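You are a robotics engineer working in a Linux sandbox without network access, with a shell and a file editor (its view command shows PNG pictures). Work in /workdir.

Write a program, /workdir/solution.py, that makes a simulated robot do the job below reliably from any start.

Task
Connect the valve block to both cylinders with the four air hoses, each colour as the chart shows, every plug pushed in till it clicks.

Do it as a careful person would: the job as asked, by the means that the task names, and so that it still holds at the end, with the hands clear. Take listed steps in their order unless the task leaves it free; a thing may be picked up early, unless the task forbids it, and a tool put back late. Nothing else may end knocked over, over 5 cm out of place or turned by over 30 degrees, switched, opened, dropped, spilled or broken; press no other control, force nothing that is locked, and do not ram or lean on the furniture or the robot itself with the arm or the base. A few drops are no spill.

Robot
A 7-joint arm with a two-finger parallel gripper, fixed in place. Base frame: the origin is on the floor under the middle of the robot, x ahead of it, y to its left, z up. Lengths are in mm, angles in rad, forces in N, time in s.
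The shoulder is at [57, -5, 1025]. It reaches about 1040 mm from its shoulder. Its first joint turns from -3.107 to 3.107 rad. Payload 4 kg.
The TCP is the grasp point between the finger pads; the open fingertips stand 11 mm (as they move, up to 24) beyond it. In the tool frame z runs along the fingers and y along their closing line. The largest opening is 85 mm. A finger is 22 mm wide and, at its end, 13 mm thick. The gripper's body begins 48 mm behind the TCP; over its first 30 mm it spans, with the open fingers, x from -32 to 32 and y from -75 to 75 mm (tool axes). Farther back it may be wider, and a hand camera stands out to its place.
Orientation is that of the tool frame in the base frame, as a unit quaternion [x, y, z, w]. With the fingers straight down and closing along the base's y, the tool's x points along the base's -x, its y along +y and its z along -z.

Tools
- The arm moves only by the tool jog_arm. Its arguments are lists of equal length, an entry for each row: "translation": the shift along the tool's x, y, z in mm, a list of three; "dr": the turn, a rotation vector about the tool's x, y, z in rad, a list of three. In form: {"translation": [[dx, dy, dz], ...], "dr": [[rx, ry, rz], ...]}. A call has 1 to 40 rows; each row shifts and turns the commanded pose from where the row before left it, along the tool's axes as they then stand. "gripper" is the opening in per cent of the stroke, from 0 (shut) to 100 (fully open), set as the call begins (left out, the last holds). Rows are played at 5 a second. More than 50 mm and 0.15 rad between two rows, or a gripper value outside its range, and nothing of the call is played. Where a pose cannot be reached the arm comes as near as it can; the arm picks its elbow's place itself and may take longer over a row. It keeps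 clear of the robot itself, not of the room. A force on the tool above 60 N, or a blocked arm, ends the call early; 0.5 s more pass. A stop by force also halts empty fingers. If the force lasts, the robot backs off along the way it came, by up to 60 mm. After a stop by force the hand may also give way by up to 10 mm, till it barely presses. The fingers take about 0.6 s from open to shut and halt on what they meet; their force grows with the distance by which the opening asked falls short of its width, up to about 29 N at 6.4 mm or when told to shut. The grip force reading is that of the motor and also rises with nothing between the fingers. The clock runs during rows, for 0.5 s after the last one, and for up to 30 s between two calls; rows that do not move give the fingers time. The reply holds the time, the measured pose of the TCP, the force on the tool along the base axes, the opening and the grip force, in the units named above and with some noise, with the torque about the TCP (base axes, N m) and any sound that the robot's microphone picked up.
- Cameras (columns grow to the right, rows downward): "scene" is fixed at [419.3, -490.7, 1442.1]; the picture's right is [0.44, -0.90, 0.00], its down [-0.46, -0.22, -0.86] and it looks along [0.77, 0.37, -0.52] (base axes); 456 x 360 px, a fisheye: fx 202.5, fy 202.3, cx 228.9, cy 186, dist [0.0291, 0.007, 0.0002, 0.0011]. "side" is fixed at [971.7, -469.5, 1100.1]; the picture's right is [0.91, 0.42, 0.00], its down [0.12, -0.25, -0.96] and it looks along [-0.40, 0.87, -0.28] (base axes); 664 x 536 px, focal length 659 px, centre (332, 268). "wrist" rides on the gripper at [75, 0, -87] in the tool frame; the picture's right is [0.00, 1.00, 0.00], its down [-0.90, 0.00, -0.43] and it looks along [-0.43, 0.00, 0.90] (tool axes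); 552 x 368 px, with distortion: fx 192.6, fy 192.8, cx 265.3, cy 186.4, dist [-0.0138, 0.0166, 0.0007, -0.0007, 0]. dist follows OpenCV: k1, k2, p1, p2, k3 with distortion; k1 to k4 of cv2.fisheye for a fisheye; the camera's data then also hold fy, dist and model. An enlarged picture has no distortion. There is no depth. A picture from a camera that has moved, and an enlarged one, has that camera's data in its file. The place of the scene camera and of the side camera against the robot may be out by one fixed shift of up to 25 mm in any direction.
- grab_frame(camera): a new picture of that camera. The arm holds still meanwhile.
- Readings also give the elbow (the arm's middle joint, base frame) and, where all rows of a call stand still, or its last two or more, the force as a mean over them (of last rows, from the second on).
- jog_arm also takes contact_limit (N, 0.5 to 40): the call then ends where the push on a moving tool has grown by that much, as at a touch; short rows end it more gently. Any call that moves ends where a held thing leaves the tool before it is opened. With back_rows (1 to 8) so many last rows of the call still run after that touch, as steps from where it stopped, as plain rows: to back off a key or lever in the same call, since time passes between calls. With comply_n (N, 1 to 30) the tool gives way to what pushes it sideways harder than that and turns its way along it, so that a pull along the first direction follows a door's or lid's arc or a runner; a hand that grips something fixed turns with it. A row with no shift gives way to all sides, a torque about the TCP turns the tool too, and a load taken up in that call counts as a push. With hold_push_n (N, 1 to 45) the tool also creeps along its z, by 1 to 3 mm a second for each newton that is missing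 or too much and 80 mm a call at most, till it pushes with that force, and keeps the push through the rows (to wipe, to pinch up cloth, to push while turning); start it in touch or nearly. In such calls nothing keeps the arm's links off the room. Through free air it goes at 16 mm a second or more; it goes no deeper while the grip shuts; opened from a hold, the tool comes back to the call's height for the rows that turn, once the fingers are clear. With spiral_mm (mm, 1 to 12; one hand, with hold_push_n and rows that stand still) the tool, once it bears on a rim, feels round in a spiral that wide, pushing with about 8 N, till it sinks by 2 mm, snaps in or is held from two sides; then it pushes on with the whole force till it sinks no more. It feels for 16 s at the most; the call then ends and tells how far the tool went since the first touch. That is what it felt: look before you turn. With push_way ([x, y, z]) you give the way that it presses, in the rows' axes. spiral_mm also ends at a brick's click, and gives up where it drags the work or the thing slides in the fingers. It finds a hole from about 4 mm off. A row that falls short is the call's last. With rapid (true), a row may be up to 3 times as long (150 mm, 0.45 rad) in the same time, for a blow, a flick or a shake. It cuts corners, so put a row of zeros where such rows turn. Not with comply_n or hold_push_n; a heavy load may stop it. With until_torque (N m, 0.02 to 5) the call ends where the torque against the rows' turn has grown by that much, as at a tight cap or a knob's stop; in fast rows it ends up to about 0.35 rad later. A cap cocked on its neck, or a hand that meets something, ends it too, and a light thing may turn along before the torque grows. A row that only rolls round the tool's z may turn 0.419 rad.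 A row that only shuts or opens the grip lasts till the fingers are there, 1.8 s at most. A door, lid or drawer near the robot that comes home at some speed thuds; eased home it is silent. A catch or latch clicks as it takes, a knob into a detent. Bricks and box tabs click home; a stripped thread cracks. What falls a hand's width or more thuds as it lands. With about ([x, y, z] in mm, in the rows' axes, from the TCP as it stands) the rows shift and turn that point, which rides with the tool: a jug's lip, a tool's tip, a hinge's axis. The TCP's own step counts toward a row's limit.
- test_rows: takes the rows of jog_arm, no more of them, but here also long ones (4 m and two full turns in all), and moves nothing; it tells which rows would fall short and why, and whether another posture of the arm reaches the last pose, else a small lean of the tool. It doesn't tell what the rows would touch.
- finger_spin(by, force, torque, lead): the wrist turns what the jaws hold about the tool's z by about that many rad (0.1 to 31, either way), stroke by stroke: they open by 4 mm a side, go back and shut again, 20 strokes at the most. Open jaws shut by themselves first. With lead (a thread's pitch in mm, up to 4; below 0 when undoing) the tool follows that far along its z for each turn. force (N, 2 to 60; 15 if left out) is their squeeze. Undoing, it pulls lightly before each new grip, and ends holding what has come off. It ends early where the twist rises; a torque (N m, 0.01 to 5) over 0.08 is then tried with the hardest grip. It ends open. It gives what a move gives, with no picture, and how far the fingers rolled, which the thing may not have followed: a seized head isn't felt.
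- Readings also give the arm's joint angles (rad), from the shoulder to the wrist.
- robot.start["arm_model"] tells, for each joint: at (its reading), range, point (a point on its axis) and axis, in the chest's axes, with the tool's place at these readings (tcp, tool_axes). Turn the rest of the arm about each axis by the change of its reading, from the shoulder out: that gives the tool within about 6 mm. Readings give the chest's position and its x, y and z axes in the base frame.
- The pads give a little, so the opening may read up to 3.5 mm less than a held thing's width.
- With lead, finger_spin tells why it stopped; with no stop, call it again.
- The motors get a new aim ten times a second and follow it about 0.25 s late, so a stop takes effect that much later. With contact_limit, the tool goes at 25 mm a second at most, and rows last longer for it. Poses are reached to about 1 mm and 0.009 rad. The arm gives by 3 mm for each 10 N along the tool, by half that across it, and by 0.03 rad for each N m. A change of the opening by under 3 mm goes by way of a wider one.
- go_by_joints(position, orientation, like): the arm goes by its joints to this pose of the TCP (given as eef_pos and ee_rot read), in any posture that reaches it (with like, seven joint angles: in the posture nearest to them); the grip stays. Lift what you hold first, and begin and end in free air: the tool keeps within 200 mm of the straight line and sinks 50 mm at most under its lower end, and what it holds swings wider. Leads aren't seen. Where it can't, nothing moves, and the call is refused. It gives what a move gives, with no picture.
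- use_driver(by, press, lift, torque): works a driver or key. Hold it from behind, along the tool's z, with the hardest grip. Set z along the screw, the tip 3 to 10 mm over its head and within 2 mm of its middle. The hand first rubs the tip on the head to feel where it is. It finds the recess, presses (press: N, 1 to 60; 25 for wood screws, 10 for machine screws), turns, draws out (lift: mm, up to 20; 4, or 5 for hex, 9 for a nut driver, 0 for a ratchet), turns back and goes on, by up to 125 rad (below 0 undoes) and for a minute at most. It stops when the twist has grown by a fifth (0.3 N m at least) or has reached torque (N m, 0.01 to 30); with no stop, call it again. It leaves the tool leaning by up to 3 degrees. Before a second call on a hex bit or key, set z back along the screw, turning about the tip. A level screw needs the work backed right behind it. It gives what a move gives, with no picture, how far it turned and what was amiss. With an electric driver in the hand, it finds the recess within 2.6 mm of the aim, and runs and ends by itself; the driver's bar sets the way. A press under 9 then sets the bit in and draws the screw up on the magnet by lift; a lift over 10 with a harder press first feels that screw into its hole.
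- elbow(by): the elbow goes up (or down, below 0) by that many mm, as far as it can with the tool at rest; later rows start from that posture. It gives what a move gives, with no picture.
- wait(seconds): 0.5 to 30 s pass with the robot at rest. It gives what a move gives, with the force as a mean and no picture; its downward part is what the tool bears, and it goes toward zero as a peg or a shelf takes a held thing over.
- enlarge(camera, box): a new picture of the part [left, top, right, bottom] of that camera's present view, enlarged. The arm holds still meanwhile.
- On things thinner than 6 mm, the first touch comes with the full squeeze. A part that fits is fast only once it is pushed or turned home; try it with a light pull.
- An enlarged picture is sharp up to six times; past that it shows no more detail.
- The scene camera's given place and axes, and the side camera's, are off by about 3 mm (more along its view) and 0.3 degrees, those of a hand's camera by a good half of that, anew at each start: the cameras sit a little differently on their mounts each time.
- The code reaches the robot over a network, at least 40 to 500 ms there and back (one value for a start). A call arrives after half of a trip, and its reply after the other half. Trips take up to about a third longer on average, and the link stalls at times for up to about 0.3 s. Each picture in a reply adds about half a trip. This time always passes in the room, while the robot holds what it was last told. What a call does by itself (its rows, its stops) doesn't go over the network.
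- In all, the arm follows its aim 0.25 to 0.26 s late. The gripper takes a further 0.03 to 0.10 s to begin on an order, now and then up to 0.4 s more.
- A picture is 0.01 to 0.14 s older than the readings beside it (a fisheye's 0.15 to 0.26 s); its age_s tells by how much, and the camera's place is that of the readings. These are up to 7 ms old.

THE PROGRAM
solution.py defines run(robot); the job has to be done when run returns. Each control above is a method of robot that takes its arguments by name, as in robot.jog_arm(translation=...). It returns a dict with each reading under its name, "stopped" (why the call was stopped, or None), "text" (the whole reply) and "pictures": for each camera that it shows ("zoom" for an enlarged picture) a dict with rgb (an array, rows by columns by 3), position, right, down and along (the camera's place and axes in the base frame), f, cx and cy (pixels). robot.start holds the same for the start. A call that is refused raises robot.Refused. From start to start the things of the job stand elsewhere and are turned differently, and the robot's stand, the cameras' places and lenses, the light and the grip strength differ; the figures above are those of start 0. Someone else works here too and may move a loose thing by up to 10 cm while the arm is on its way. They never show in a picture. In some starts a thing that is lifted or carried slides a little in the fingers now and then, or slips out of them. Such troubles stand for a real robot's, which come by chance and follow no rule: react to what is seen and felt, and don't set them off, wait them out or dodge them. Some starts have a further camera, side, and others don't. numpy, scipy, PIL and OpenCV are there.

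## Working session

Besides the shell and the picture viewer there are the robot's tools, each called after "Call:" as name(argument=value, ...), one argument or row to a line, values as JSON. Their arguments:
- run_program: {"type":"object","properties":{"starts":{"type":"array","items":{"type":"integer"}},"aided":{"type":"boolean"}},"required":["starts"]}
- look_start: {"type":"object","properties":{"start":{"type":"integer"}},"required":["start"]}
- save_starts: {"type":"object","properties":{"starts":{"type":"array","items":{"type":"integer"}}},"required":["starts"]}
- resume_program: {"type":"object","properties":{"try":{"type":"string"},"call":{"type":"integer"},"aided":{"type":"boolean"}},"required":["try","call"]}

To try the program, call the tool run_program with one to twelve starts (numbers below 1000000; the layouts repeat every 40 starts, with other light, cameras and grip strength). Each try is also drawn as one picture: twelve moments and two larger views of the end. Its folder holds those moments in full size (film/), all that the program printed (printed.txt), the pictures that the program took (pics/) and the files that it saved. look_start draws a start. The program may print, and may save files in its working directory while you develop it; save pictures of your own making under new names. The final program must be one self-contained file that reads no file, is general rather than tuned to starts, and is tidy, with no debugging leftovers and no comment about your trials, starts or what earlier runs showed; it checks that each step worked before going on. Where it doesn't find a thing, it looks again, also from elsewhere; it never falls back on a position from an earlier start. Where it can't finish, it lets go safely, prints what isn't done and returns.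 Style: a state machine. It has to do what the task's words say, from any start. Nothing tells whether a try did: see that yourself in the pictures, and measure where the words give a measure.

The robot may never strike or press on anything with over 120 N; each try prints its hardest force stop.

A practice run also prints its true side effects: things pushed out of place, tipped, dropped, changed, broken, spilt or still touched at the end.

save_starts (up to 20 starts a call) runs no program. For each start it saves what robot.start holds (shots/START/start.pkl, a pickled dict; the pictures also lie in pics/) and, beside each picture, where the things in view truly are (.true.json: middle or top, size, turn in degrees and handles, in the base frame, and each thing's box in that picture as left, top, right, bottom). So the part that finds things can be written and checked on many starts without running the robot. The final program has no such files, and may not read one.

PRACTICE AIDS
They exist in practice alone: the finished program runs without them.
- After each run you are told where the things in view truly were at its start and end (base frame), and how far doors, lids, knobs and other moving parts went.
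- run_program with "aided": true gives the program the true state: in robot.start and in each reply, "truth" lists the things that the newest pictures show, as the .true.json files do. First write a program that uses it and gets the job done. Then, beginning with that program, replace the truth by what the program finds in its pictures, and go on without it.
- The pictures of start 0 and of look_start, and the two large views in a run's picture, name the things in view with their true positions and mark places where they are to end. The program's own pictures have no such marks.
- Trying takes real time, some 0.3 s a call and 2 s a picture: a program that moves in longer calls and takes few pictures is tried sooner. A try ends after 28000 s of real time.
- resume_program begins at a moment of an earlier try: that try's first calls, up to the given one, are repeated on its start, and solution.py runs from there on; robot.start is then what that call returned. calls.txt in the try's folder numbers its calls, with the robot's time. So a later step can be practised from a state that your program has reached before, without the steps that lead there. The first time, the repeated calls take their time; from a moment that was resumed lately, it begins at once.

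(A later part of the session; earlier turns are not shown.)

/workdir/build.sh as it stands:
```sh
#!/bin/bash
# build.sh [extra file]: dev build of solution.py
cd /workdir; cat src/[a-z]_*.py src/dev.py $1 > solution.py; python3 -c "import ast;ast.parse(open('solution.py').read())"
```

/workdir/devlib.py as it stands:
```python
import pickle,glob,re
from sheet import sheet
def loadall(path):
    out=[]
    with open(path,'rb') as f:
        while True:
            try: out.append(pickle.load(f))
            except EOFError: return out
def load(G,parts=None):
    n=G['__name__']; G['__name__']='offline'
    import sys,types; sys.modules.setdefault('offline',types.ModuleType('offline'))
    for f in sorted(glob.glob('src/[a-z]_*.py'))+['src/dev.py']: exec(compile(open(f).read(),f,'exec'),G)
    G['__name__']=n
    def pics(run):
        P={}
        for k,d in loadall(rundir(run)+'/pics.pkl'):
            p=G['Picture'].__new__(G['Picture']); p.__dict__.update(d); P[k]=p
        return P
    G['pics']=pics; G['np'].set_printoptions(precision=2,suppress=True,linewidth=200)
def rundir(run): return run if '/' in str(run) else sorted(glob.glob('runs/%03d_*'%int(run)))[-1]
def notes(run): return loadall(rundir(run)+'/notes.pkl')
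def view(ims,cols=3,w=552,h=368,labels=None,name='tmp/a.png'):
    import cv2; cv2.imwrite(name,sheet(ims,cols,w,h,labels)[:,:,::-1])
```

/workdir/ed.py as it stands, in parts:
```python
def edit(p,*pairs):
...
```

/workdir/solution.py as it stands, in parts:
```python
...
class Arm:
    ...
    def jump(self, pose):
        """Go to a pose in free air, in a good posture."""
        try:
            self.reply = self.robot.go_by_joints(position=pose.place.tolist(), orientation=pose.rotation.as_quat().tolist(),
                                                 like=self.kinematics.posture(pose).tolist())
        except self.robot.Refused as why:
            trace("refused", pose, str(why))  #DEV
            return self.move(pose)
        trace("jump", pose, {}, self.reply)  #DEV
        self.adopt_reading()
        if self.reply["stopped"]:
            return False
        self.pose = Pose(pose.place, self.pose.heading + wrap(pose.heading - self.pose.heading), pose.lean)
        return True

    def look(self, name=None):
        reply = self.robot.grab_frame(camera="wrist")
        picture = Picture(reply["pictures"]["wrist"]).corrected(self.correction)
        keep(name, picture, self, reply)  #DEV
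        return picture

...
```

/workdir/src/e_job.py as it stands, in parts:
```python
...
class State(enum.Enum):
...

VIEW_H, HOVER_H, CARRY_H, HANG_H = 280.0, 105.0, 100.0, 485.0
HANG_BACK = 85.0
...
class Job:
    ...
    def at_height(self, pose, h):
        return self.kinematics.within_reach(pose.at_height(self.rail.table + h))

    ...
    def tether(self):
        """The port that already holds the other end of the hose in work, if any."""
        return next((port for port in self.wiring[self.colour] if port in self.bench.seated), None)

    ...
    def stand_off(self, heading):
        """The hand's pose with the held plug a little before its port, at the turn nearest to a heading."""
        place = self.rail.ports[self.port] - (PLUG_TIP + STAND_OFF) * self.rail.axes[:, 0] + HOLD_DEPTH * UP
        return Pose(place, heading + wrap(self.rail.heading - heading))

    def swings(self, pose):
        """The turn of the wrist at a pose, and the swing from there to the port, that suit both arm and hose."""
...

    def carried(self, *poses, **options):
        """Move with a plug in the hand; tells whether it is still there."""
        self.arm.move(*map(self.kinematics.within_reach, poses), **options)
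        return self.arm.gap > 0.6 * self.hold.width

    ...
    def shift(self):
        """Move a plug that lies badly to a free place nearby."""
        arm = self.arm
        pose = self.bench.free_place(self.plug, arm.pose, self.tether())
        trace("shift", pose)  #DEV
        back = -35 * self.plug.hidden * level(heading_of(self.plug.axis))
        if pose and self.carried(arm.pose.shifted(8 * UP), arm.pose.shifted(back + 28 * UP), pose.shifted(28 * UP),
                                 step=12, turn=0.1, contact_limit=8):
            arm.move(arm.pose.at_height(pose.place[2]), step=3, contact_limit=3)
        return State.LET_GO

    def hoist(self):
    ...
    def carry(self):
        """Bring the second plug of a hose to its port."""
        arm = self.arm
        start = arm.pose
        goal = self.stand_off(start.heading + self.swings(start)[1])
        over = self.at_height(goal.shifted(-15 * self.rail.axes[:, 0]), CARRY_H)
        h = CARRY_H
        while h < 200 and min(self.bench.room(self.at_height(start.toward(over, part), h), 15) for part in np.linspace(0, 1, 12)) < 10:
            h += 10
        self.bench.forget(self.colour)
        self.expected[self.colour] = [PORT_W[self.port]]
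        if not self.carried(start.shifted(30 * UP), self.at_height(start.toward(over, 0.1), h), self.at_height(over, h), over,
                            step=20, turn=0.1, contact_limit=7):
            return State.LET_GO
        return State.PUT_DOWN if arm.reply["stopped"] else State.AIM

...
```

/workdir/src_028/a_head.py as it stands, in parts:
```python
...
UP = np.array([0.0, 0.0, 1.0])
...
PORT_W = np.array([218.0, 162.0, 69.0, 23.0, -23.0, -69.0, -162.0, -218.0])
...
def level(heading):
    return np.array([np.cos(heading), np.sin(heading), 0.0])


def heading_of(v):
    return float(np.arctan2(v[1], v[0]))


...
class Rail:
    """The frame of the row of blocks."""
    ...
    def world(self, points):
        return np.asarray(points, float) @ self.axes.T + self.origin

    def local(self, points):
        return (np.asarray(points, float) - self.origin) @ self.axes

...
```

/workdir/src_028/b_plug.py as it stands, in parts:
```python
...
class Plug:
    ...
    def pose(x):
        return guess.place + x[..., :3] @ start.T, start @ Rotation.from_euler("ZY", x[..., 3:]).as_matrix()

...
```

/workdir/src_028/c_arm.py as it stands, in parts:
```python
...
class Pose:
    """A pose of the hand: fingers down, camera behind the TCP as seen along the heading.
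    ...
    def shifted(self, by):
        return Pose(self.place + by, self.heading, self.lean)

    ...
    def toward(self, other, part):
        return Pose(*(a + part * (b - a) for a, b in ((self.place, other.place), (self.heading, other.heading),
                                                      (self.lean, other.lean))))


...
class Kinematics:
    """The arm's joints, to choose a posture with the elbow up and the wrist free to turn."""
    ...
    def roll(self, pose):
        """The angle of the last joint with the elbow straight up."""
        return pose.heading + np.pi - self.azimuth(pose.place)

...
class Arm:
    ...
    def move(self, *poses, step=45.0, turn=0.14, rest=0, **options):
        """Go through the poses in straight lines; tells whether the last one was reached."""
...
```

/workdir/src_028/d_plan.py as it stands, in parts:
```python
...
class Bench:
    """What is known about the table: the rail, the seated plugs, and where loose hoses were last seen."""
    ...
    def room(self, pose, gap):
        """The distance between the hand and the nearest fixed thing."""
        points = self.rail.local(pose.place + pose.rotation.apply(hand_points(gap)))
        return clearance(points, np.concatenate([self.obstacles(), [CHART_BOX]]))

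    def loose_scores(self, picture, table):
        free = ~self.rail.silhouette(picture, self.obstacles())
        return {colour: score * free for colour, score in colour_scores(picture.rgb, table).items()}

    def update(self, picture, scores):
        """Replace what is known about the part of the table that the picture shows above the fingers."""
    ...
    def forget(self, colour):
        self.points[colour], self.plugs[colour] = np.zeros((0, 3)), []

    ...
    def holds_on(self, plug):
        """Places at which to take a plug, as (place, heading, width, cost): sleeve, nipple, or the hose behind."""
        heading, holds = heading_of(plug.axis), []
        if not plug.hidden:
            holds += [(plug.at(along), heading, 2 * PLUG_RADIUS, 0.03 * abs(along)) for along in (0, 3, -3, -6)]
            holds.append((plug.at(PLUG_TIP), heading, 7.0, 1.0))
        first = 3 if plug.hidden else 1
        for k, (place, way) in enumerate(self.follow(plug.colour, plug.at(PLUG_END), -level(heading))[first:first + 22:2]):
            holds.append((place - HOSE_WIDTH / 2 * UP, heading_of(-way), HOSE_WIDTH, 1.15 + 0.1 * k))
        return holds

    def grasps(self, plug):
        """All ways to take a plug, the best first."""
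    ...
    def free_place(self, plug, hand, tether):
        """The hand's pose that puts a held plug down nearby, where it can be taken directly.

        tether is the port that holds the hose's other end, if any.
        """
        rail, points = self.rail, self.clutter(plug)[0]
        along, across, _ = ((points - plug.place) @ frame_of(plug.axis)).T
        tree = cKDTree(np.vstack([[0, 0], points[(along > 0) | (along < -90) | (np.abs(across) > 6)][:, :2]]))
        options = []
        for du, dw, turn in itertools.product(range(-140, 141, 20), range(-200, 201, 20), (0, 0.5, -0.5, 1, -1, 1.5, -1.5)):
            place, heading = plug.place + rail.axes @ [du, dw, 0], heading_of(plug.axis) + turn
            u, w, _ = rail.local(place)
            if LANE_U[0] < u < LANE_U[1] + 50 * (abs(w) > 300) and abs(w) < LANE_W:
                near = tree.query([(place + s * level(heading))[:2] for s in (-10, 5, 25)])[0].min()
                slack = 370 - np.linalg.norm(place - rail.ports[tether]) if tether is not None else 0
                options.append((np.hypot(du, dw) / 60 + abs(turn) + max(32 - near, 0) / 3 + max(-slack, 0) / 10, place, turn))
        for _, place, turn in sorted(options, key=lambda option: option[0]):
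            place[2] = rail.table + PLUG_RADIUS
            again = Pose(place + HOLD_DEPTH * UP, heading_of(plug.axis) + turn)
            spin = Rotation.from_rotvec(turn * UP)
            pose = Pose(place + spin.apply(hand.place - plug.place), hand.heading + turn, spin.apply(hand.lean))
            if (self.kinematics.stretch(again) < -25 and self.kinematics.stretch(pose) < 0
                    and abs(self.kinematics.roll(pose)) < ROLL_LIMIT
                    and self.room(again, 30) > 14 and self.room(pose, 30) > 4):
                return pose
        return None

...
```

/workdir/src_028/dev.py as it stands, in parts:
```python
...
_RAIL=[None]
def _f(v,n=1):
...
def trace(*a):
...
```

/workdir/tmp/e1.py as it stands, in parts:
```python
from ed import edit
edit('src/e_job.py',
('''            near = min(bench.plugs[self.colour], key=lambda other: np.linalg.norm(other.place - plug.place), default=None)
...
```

```bash
cd /workdir && cat > tmp/e2.py <<'EOF'
from ed import edit
edit('src/d_plan.py',
('[first:first + 22:2]','[first:first + 40:2]'),
('range(-140, 141, 20), range(-200, 201, 20)','range(-200, 141, 20), range(-200, 201, 20)'))
edit('src/e_job.py',
('''    def carried(self, *poses, **options):''',
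'''    def clear_height(self, start, goal, h, room):
        """The least height from h upward at which the hand has that much room on its way."""
        path = [start.toward(goal, part) for part in np.linspace(0, 1, 12)]
        while h < 200 and min(self.bench.room(self.at_height(pose, h), 15) for pose in path) < room:
            h += 10
        return h

    def carried(self, *poses, **options):'''),
('''        h = CARRY_H
        while h < 200 and min(self.bench.room(self.at_height(start.toward(over, part), h), 15) for part in np.linspace(0, 1, 12)) < 10:
            h += 10
''','''        h = self.clear_height(start, over, CARRY_H, 10)
'''),
('''        back = -35 * self.plug.hidden * level(heading_of(self.plug.axis))
        if pose and self.carried(arm.pose.shifted(8 * UP), arm.pose.shifted(back + 28 * UP), pose.shifted(28 * UP),
                                 step=12, turn=0.1, contact_limit=8):
            arm.move(arm.pose.at_height(pose.place[2]), step=3, contact_limit=3)
        return State.LET_GO
''','''        if pose is None:
            return State.LET_GO
        start = arm.pose.shifted(-35 * self.plug.hidden * level(heading_of(self.plug.axis)))
        h = self.clear_height(start, pose, SHIFT_H, 2)
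        if self.carried(arm.pose.shifted(8 * UP), self.at_height(start, h), self.at_height(pose, h),
                        step=12, turn=0.1, contact_limit=8):
            arm.move(arm.pose.at_height(pose.place[2]), step=3, contact_limit=3)
        return State.LET_GO
'''),
('VIEW_H, HOVER_H, CARRY_H, HANG_H = 280.0, 105.0, 100.0, 485.0','VIEW_H, HOVER_H, SHIFT_H, CARRY_H, HANG_H = 280.0, 105.0, 53.0, 100.0, 485.0'))
EOF
PYTHONPATH=. python3 tmp/e2.py && ./build.sh && cat > dbg49.py <<'EOF'
import devlib,glob,sys,pickle,time
devlib.load(globals())
r='runs/029_start49'; P=pics(r); N=dict(n for n in devlib.notes(r) if n[0]=='rail'); o,h,c,table=N['rail']
rail=Rail(o,h); _RAIL[0]=rail
st=pickle.load(open(glob.glob('shots/9/start.pkl')[0],'rb'))
b=Bench(rail,Kinematics(st)); b.seated={0:'yellow',4:'yellow',2:'red'}
for k,p in P.items():
    if 32<=int(k[:3])<=33:
        b.update(p,b.loose_scores(p,table))
pl=b.plugs['red'][0]; print(_f(pl))
print([rail.local(p)[:2].round().tolist() for p,*_ in b.holds_on(pl)])
t=time.time(); G=b.grasps(pl); print(time.time()-t)
for g in G[:6]:
    hand=g.pose; hand.heading-=2*np.pi*round(b.kinematics.roll(hand)/2/np.pi)
    t=time.time(); print(_f(g.pose),g.gap,g.width,g.cost,_f(b.free_place(pl,hand,2)),time.time()-t)
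EOF
python3 dbg49.py; grep -n "" runs/029_start49/calls.txt | sed -n '125,150p' | cut -c1-120
```

```text
red([104.1 288.4 7.5] h-23 s0 m0.01)
[[104.0, 288.0], [107.0, 287.0], [101.0, 290.0], [99.0, 291.0], [134.0, 276.0], [76.0, 300.0], [63.0, 301.0], [51.0, 298.0], [39.0, 291.0], [28.0, 283.0], [17.0, 274.0], [6.0, 265.0], [-5.0, 256.0], [-16.0, 248.0], [-27.0, 240.0], [-38.0, 231.0], [-49.0, 229.0], [-63.0, 228.0], [-77.0, 227.0], [-88.0, 222.0], [-96.0, 214.0], [-97.0, 204.0], [-93.0, 191.0], [-86.0, 180.0], [-77.0, 168.0]]
0.18488025665283203
P([-63.6 230.7 23.8] 6 l0.00) 13.5 4.5 5.049999999999999 P([-183.6 270.7 23.8] 6 l0.00) 0.07617712020874023
P([-77.0 229.2 23.8] 7 l0.00) 13.5 4.5 5.1499999999999995 P([-197.0 269.2 23.8] 7 l0.00) 0.07575082778930664
P([-63.6 230.7 23.8] 6 l0.00) 13.5 4.5 5.199999999999999 P([-183.6 270.7 23.8] 6 l0.00) 0.07485198974609375
P([-77.0 229.2 23.8] -173 l0.00) 13.5 4.5 5.249999999999999 P([-197.0 269.2 23.8] -173 l0.00) 0.07451915740966797
P([-89.3 224.6 23.8] 19 l0.00) 13.5 4.5 5.249999999999999 P([-209.3 264.6 23.8] 19 l0.00) 0.07525920867919922
P([-77.0 229.2 23.8] 7 l0.00) 13.5 4.5 5.3 P([-197.0 269.2 23.8] 7 l0.00) 0.07818865776062012
125:125 280.8 s jog_arm
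126:126 283.1 s jog_arm
127:127 284.5 s jog_arm
128:128 285.8 s jog_arm
129:129 288.4 s jog_arm
130:130 294.7 s go_by_joints
131:131 296.4 s jog_arm
132:132 296.6 s enlarge
133:133 303.8 s jog_arm
134:134 304.1 s enlarge
135:135 306.7 s jog_arm
136:136 307.7 s jog_arm
137:137 309.0 s jog_arm
138:138 310.3 s jog_arm
139:139 311.9 s jog_arm
140:140 313.6 s jog_arm
141:141 315.2 s jog_arm
142:142 321.7 s jog_arm
143:143 323.6 s jog_arm
144:144 323.8 s enlarge
145:145 327.8 s jog_arm
146:146 329.9 s jog_arm
147:147 331.5 s jog_arm
148:148 332.9 s jog_arm
149:149 334.2 s jog_arm
150:150 335.6 s jog_arm
```

```bash
cd /workdir && cat mkres.py; cat res.py | cut -c1-200; grep -n "" runs/029_start49/calls.txt | sed -n '150,158p'
```

```text
import sys,pickle
from devlib import *; load(globals())
# mkres.py run 'seated dict' colour  -> res.py: continue a resumed try at CHOOSE
r='runs/'+sys.argv[1]; o,h,c,t=dict(notes(r))['rail']; n=int(sys.argv[1].split('start')[1])%40
open('res.py','w').write('''
def run(robot):
    robot.start['arm_model']=%r
    robot.start['pictures']=robot.grab_frame(camera='wrist')['pictures']
    job=Job(robot); job.rail=_RAIL[0]=Rail(%r,%r); job.arm.correction=np.array(%r); job.table=np.array(%r)
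    note("rail",(job.rail.origin,job.rail.heading,job.arm.correction,job.table))
    job.bench=Bench(job.rail,job.kinematics); job.bench.seated=%s; job.colour=%r
    job.wiring={'yellow': (0, 4), 'red': (1, 2), 'green': (5, 6), 'blue': (3, 7)}
    for c in COLOURS:
        if c!=job.colour: job.tries[c]=99
    job.find_rail=lambda:State.CHOOSE
    job.run()
'''%(pickle.load(open('shots/%d/start.pkl'%n,'rb'))['arm_model'],o.tolist(),float(h),c.tolist(),t.tolist(),sys.argv[2],sys.argv[3]))

def run(robot):
    robot.start['arm_model']={'at': [0.96395, 0.25499, -0.04835, 1.46276, 0.01204, 1.42419, 2.1293], 'range': [[-3.05433, 3.05433], [-2.19911, 2.19911], [-3.05433, 3.05433], [0.03491, 2.53073], [-3.05
    robot.start['pictures']=robot.grab_frame(camera='wrist')['pictures']
    job=Job(robot); job.rail=_RAIL[0]=Rail([331.9093411684863, 444.52197563650236, 740.8617745803047],0.785402687262887); job.arm.correction=np.array([3.310337233853836, 1.153917060385159, -3.72700285
    note("rail",(job.rail.origin,job.rail.heading,job.arm.correction,job.table))
    job.bench=Bench(job.rail,job.kinematics); job.bench.seated={0:'yellow',4:'yellow',2:'red'}; job.colour='red'
    job.wiring={'yellow': (0, 4), 'red': (1, 2), 'green': (5, 6), 'blue': (3, 7)}
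    for c in COLOURS:
        if c!=job.colour: job.tries[c]=99
    job.find_rail=lambda:State.CHOOSE
    job.run()
150:150 335.6 s jog_arm
151:151 344.8 s go_by_joints
152:152 346.6 s jog_arm
153:153 346.8 s enlarge
154:154 352.5 s jog_arm
155:155 352.8 s enlarge
156:156 355.8 s jog_arm
157:157 364.5 s go_by_joints
158:158 365.8 s jog_arm
```

```bash
cd /workdir && python3 mkres.py 029_start49 "{0:'yellow',4:'yellow',2:'red'}" red && ./build.sh res.py
```

```text
(no output)
```

Call:
resume_program(
  try="029_start49",
  call=152,
)

```text
start 49: the program ran to its end; ended at 406 s after 35 calls; force stops 0; side effects: none; picture: runs/030_start49/film.png
truly, at the start (base frame, mm): red air hose middle [415.0, -318.0, 743.0]; red plug middle [296.0, -288.0, 747.0], turned -53.0 degrees; red plug middle [326.0, -327.0, 747.0], turned -53.0 degrees; blue air hose middle [574.0, 414.0, 743.0]; blue plug middle [444.0, 412.0, 747.0], turned -78.0 degrees; blue plug middle [454.0, 363.0, 747.0], turned -78.0 degrees; yellow air hose middle [471.0, 211.0, 743.0]; yellow plug middle [393.0, 160.0, 747.0], turned -90.0 degrees; yellow plug middle [393.0, 111.0, 747.0], turned -90.0 degrees; green air hose middle [407.0, -483.0, 743.0]; green plug middle [278.0, -465.0, 747.0], turned -87.0 degrees; green plug middle [280.0, -515.0, 747.0], turned -87.0 degrees; hose chart middle [711.0, -52.0, 873.0], turned -76.0 degrees
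truly, at the end (base frame, mm): red air hose middle [325.0, 26.0, 797.0]; red plug middle [439.0, 92.0, 780.0], turned -91.0 degrees; red plug middle [440.0, -1.0, 780.0], turned 90.0 degrees; blue air hose middle [574.0, 414.0, 743.0]; blue plug middle [444.0, 412.0, 747.0], turned -78.0 degrees; blue plug middle [454.0, 363.0, 747.0], turned -78.0 degrees; yellow air hose middle [338.0, 9.0, 761.0]; yellow plug middle [440.0, -93.0, 780.0], turned 90.0 degrees; yellow plug middle [440.0, 148.0, 780.0], turned 90.0 degrees; green air hose middle [407.0, -483.0, 743.0]; green plug middle [278.0, -465.0, 747.0], turned -87.0 degrees; green plug middle [280.0, -515.0, 747.0], turned -87.0 degrees; hose chart middle [711.0, -52.0, 873.0], turned -76.0 degrees
Not done: green hose to VALVE 4, green hose to STAGE UP, blue hose to VALVE 2, blue hose to STAGE DOWN
[99, 99, 99, 1]
```

```bash
cd /workdir && cat > tmp/behind.py <<'EOF'

_carry=Job.carry
def _behind(self):
    t=self.tether()
    if abs(PORT_W[t])<50 or getattr(self,'_did',0)>=2 or getattr(self,'_last',None)==self.colour: return _carry(self)
    self._did=getattr(self,'_did',0)+1; self._last=self.colour
    arm=self.arm; s=np.sign(PORT_W[t]); start=arm.pose
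    goal=self.stand_off(start.heading+self.swings(start)[1])
    P=lambda u,w,h: Pose(self.rail.world([u,s*w,h]),goal.heading)
    self.carried(start.shifted(80*UP),P(-90,310,120),P(60,310,100),P(90,300,75),step=20,turn=0.1,contact_limit=7)
    self.expected[self.colour]=[s*300]; self.bench.forget(self.colour)
    trace('MISS placed behind')
    return State.LET_GO
Job.carry=_behind
EOF
./build.sh tmp/behind.py
```

```text
(no output)
```

Call:
run_program(
  starts=[8,9,0,5],
)

```text
start 8: the program ran to its end; ended at 735 s after 328 calls; force stops 0; side effects: none; picture: runs/031_start8/film.png
truly, at the start (base frame, mm): red air hose middle [488.0, -314.0, 743.0]; red plug middle [359.0, -295.0, 747.0], turned -87.0 degrees; red plug middle [362.0, -345.0, 747.0], turned -87.0 degrees; blue air hose middle [554.0, 486.0, 743.0]; blue plug middle [425.0, 474.0, 747.0], turned -73.0 degrees; blue plug middle [439.0, 426.0, 747.0], turned -73.0 degrees; yellow air hose middle [457.0, 296.0, 743.0]; yellow plug middle [329.0, 272.0, 747.0], turned -68.0 degrees; yellow plug middle [348.0, 225.0, 747.0], turned -68.0 degrees; green air hose middle [510.0, -460.0, 743.0]; green plug middle [383.0, -435.0, 747.0], turned -90.0 degrees; green plug middle [382.0, -485.0, 747.0], turned -90.0 degrees; hose chart middle [772.0, -18.0, 873.0], turned -93.0 degrees
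truly, at the end (base frame, mm): red air hose middle [364.0, 98.0, 761.0]; red plug middle [490.0, 49.0, 780.0], turned 90.0 degrees; red plug middle [489.0, 142.0, 780.0], turned 90.0 degrees; blue air hose middle [377.0, -115.0, 763.0]; blue plug middle [490.0, -238.0, 780.0], turned 90.0 degrees; blue plug middle [490.0, 3.0, 780.0], turned 90.0 degrees; yellow air hose middle [379.0, 78.0, 758.0]; yellow plug middle [490.0, -43.0, 780.0], turned 89.0 degrees; yellow plug middle [490.0, 198.0, 780.0], turned 90.0 degrees; green air hose middle [365.0, -134.0, 758.0]; green plug middle [490.0, -182.0, 780.0], turned 90.0 degrees; green plug middle [490.0, -89.0, 780.0], turned 90.0 degrees; hose chart middle [772.0, -18.0, 873.0], turned -93.0 degrees
All four hoses are connected as the chart shows.
[2, 4, 4, 2]

start 9: the program ran to its end; ended at 782 s after 344 calls; force stops 0; side effects: none; picture: runs/031_start9/film.png
truly, at the start (base frame, mm): red air hose middle [415.0, -318.0, 743.0]; red plug middle [296.0, -288.0, 747.0], turned -53.0 degrees; red plug middle [326.0, -327.0, 747.0], turned -53.0 degrees; blue air hose middle [574.0, 414.0, 743.0]; blue plug middle [444.0, 412.0, 747.0], turned -78.0 degrees; blue plug middle [454.0, 363.0, 747.0], turned -78.0 degrees; yellow air hose middle [471.0, 211.0, 743.0]; yellow plug middle [393.0, 160.0, 747.0], turned -90.0 degrees; yellow plug middle [393.0, 111.0, 747.0], turned -90.0 degrees; green air hose middle [407.0, -483.0, 743.0]; green plug middle [278.0, -465.0, 747.0], turned -87.0 degrees; green plug middle [280.0, -515.0, 747.0], turned -87.0 degrees; hose chart middle [711.0, -52.0, 873.0], turned -76.0 degrees
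truly, at the end (base frame, mm): red air hose middle [330.0, 85.0, 760.0]; red plug middle [440.0, -1.0, 780.0], turned 90.0 degrees; red plug middle [440.0, 92.0, 780.0], turned 90.0 degrees; blue air hose middle [327.0, -166.0, 763.0]; blue plug middle [440.0, -288.0, 780.0], turned 90.0 degrees; blue plug middle [440.0, -47.0, 780.0], turned 90.0 degrees; yellow air hose middle [339.0, 9.0, 760.0]; yellow plug middle [440.0, -93.0, 780.0], turned 89.0 degrees; yellow plug middle [440.0, 148.0, 780.0], turned 90.0 degrees; green air hose middle [315.0, -189.0, 758.0]; green plug middle [440.0, -232.0, 780.0], turned 90.0 degrees; green plug middle [440.0, -139.0, 780.0], turned 90.0 degrees; hose chart middle [711.0, -52.0, 873.0], turned -76.0 degrees
All four hoses are connected as the chart shows.
[3, 3, 4, 2]

start 0: the program ran to its end; ended at 875 s after 387 calls; force stops 0; side effects: none; picture: runs/031_start0/film.png
truly, at the start (base frame, mm): red air hose middle [706.0, 123.0, 743.0]; red plug middle [609.0, 32.0, 747.0], turned -31.0 degrees; red plug middle [652.0, 7.0, 747.0], turned -31.0 degrees; blue air hose middle [234.0, 604.0, 743.0]; blue plug middle [106.0, 580.0, 747.0], turned -68.0 degrees; blue plug middle [125.0, 533.0, 747.0], turned -68.0 degrees; yellow air hose middle [384.0, 630.0, 743.0]; yellow plug middle [273.0, 564.0, 747.0], turned -50.0 degrees; yellow plug middle [305.0, 526.0, 747.0], turned -47.0 degrees; green air hose middle [924.0, 119.0, 743.0]; green plug middle [799.0, 83.0, 747.0], turned -63.0 degrees; green plug middle [821.0, 38.0, 747.0], turned -63.0 degrees
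truly, at the end (base frame, mm): red air hose middle [362.0, 367.0, 760.0]; red plug middle [488.0, 417.0, 780.0], turned 135.0 degrees; red plug middle [423.0, 482.0, 780.0], turned 135.0 degrees; blue air hose middle [525.0, 221.0, 764.0]; blue plug middle [691.0, 214.0, 780.0], turned 135.0 degrees; blue plug middle [521.0, 384.0, 780.0], turned 135.0 degrees; yellow air hose middle [389.0, 359.0, 758.0]; yellow plug middle [553.0, 352.0, 780.0], turned 135.0 degrees; yellow plug middle [383.0, 522.0, 780.0], turned 135.0 degrees; green air hose middle [529.0, 200.0, 757.0]; green plug middle [652.0, 253.0, 780.0], turned 135.0 degrees; green plug middle [586.0, 319.0, 780.0], turned 135.0 degrees; hose chart middle [822.0, 510.0, 873.0], turned -33.0 degrees
All four hoses are connected as the chart shows.
[5, 4, 3, 2]

start 5: the program ran to its end; ended at 785 s after 351 calls; force stops 0; side effects: none; picture: runs/031_start5/film.png
truly, at the start (base frame, mm): red air hose middle [570.0, 177.0, 743.0]; red plug middle [445.0, 132.0, 747.0], turned -35.0 degrees; red plug middle [486.0, 103.0, 747.0], turned -35.0 degrees; blue air hose middle [72.0, 717.0, 743.0]; blue plug middle [-32.0, 638.0, 747.0], turned -42.0 degrees; blue plug middle [5.0, 605.0, 747.0], turned -42.0 degrees; yellow air hose middle [183.0, 633.0, 743.0]; yellow plug middle [75.0, 560.0, 747.0], turned -45.0 degrees; yellow plug middle [111.0, 525.0, 747.0], turned -45.0 degrees; green air hose middle [718.0, 112.0, 743.0]; green plug middle [603.0, 50.0, 747.0], turned -51.0 degrees; green plug middle [634.0, 11.0, 747.0], turned -51.0 degrees
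truly, at the end (base frame, mm): red air hose middle [210.0, 386.0, 760.0]; red plug middle [347.0, 417.0, 780.0], turned 135.0 degrees; red plug middle [281.0, 482.0, 780.0], turned 135.0 degrees; blue air hose middle [384.0, 220.0, 764.0]; blue plug middle [550.0, 214.0, 780.0], turned 135.0 degrees; blue plug middle [379.0, 384.0, 780.0], turned 135.0 degrees; yellow air hose middle [249.0, 358.0, 757.0]; yellow plug middle [412.0, 351.0, 780.0], turned 135.0 degrees; yellow plug middle [241.0, 521.0, 780.0], turned 136.0 degrees; green air hose middle [389.0, 198.0, 758.0]; green plug middle [510.0, 253.0, 780.0], turned 135.0 degrees; green plug middle [445.0, 319.0, 780.0], turned 135.0 degrees; hose chart middle [671.0, 515.0, 873.0], turned -55.0 degrees
All four hoses are connected as the chart shows.
[2, 4, 4, 2]
```

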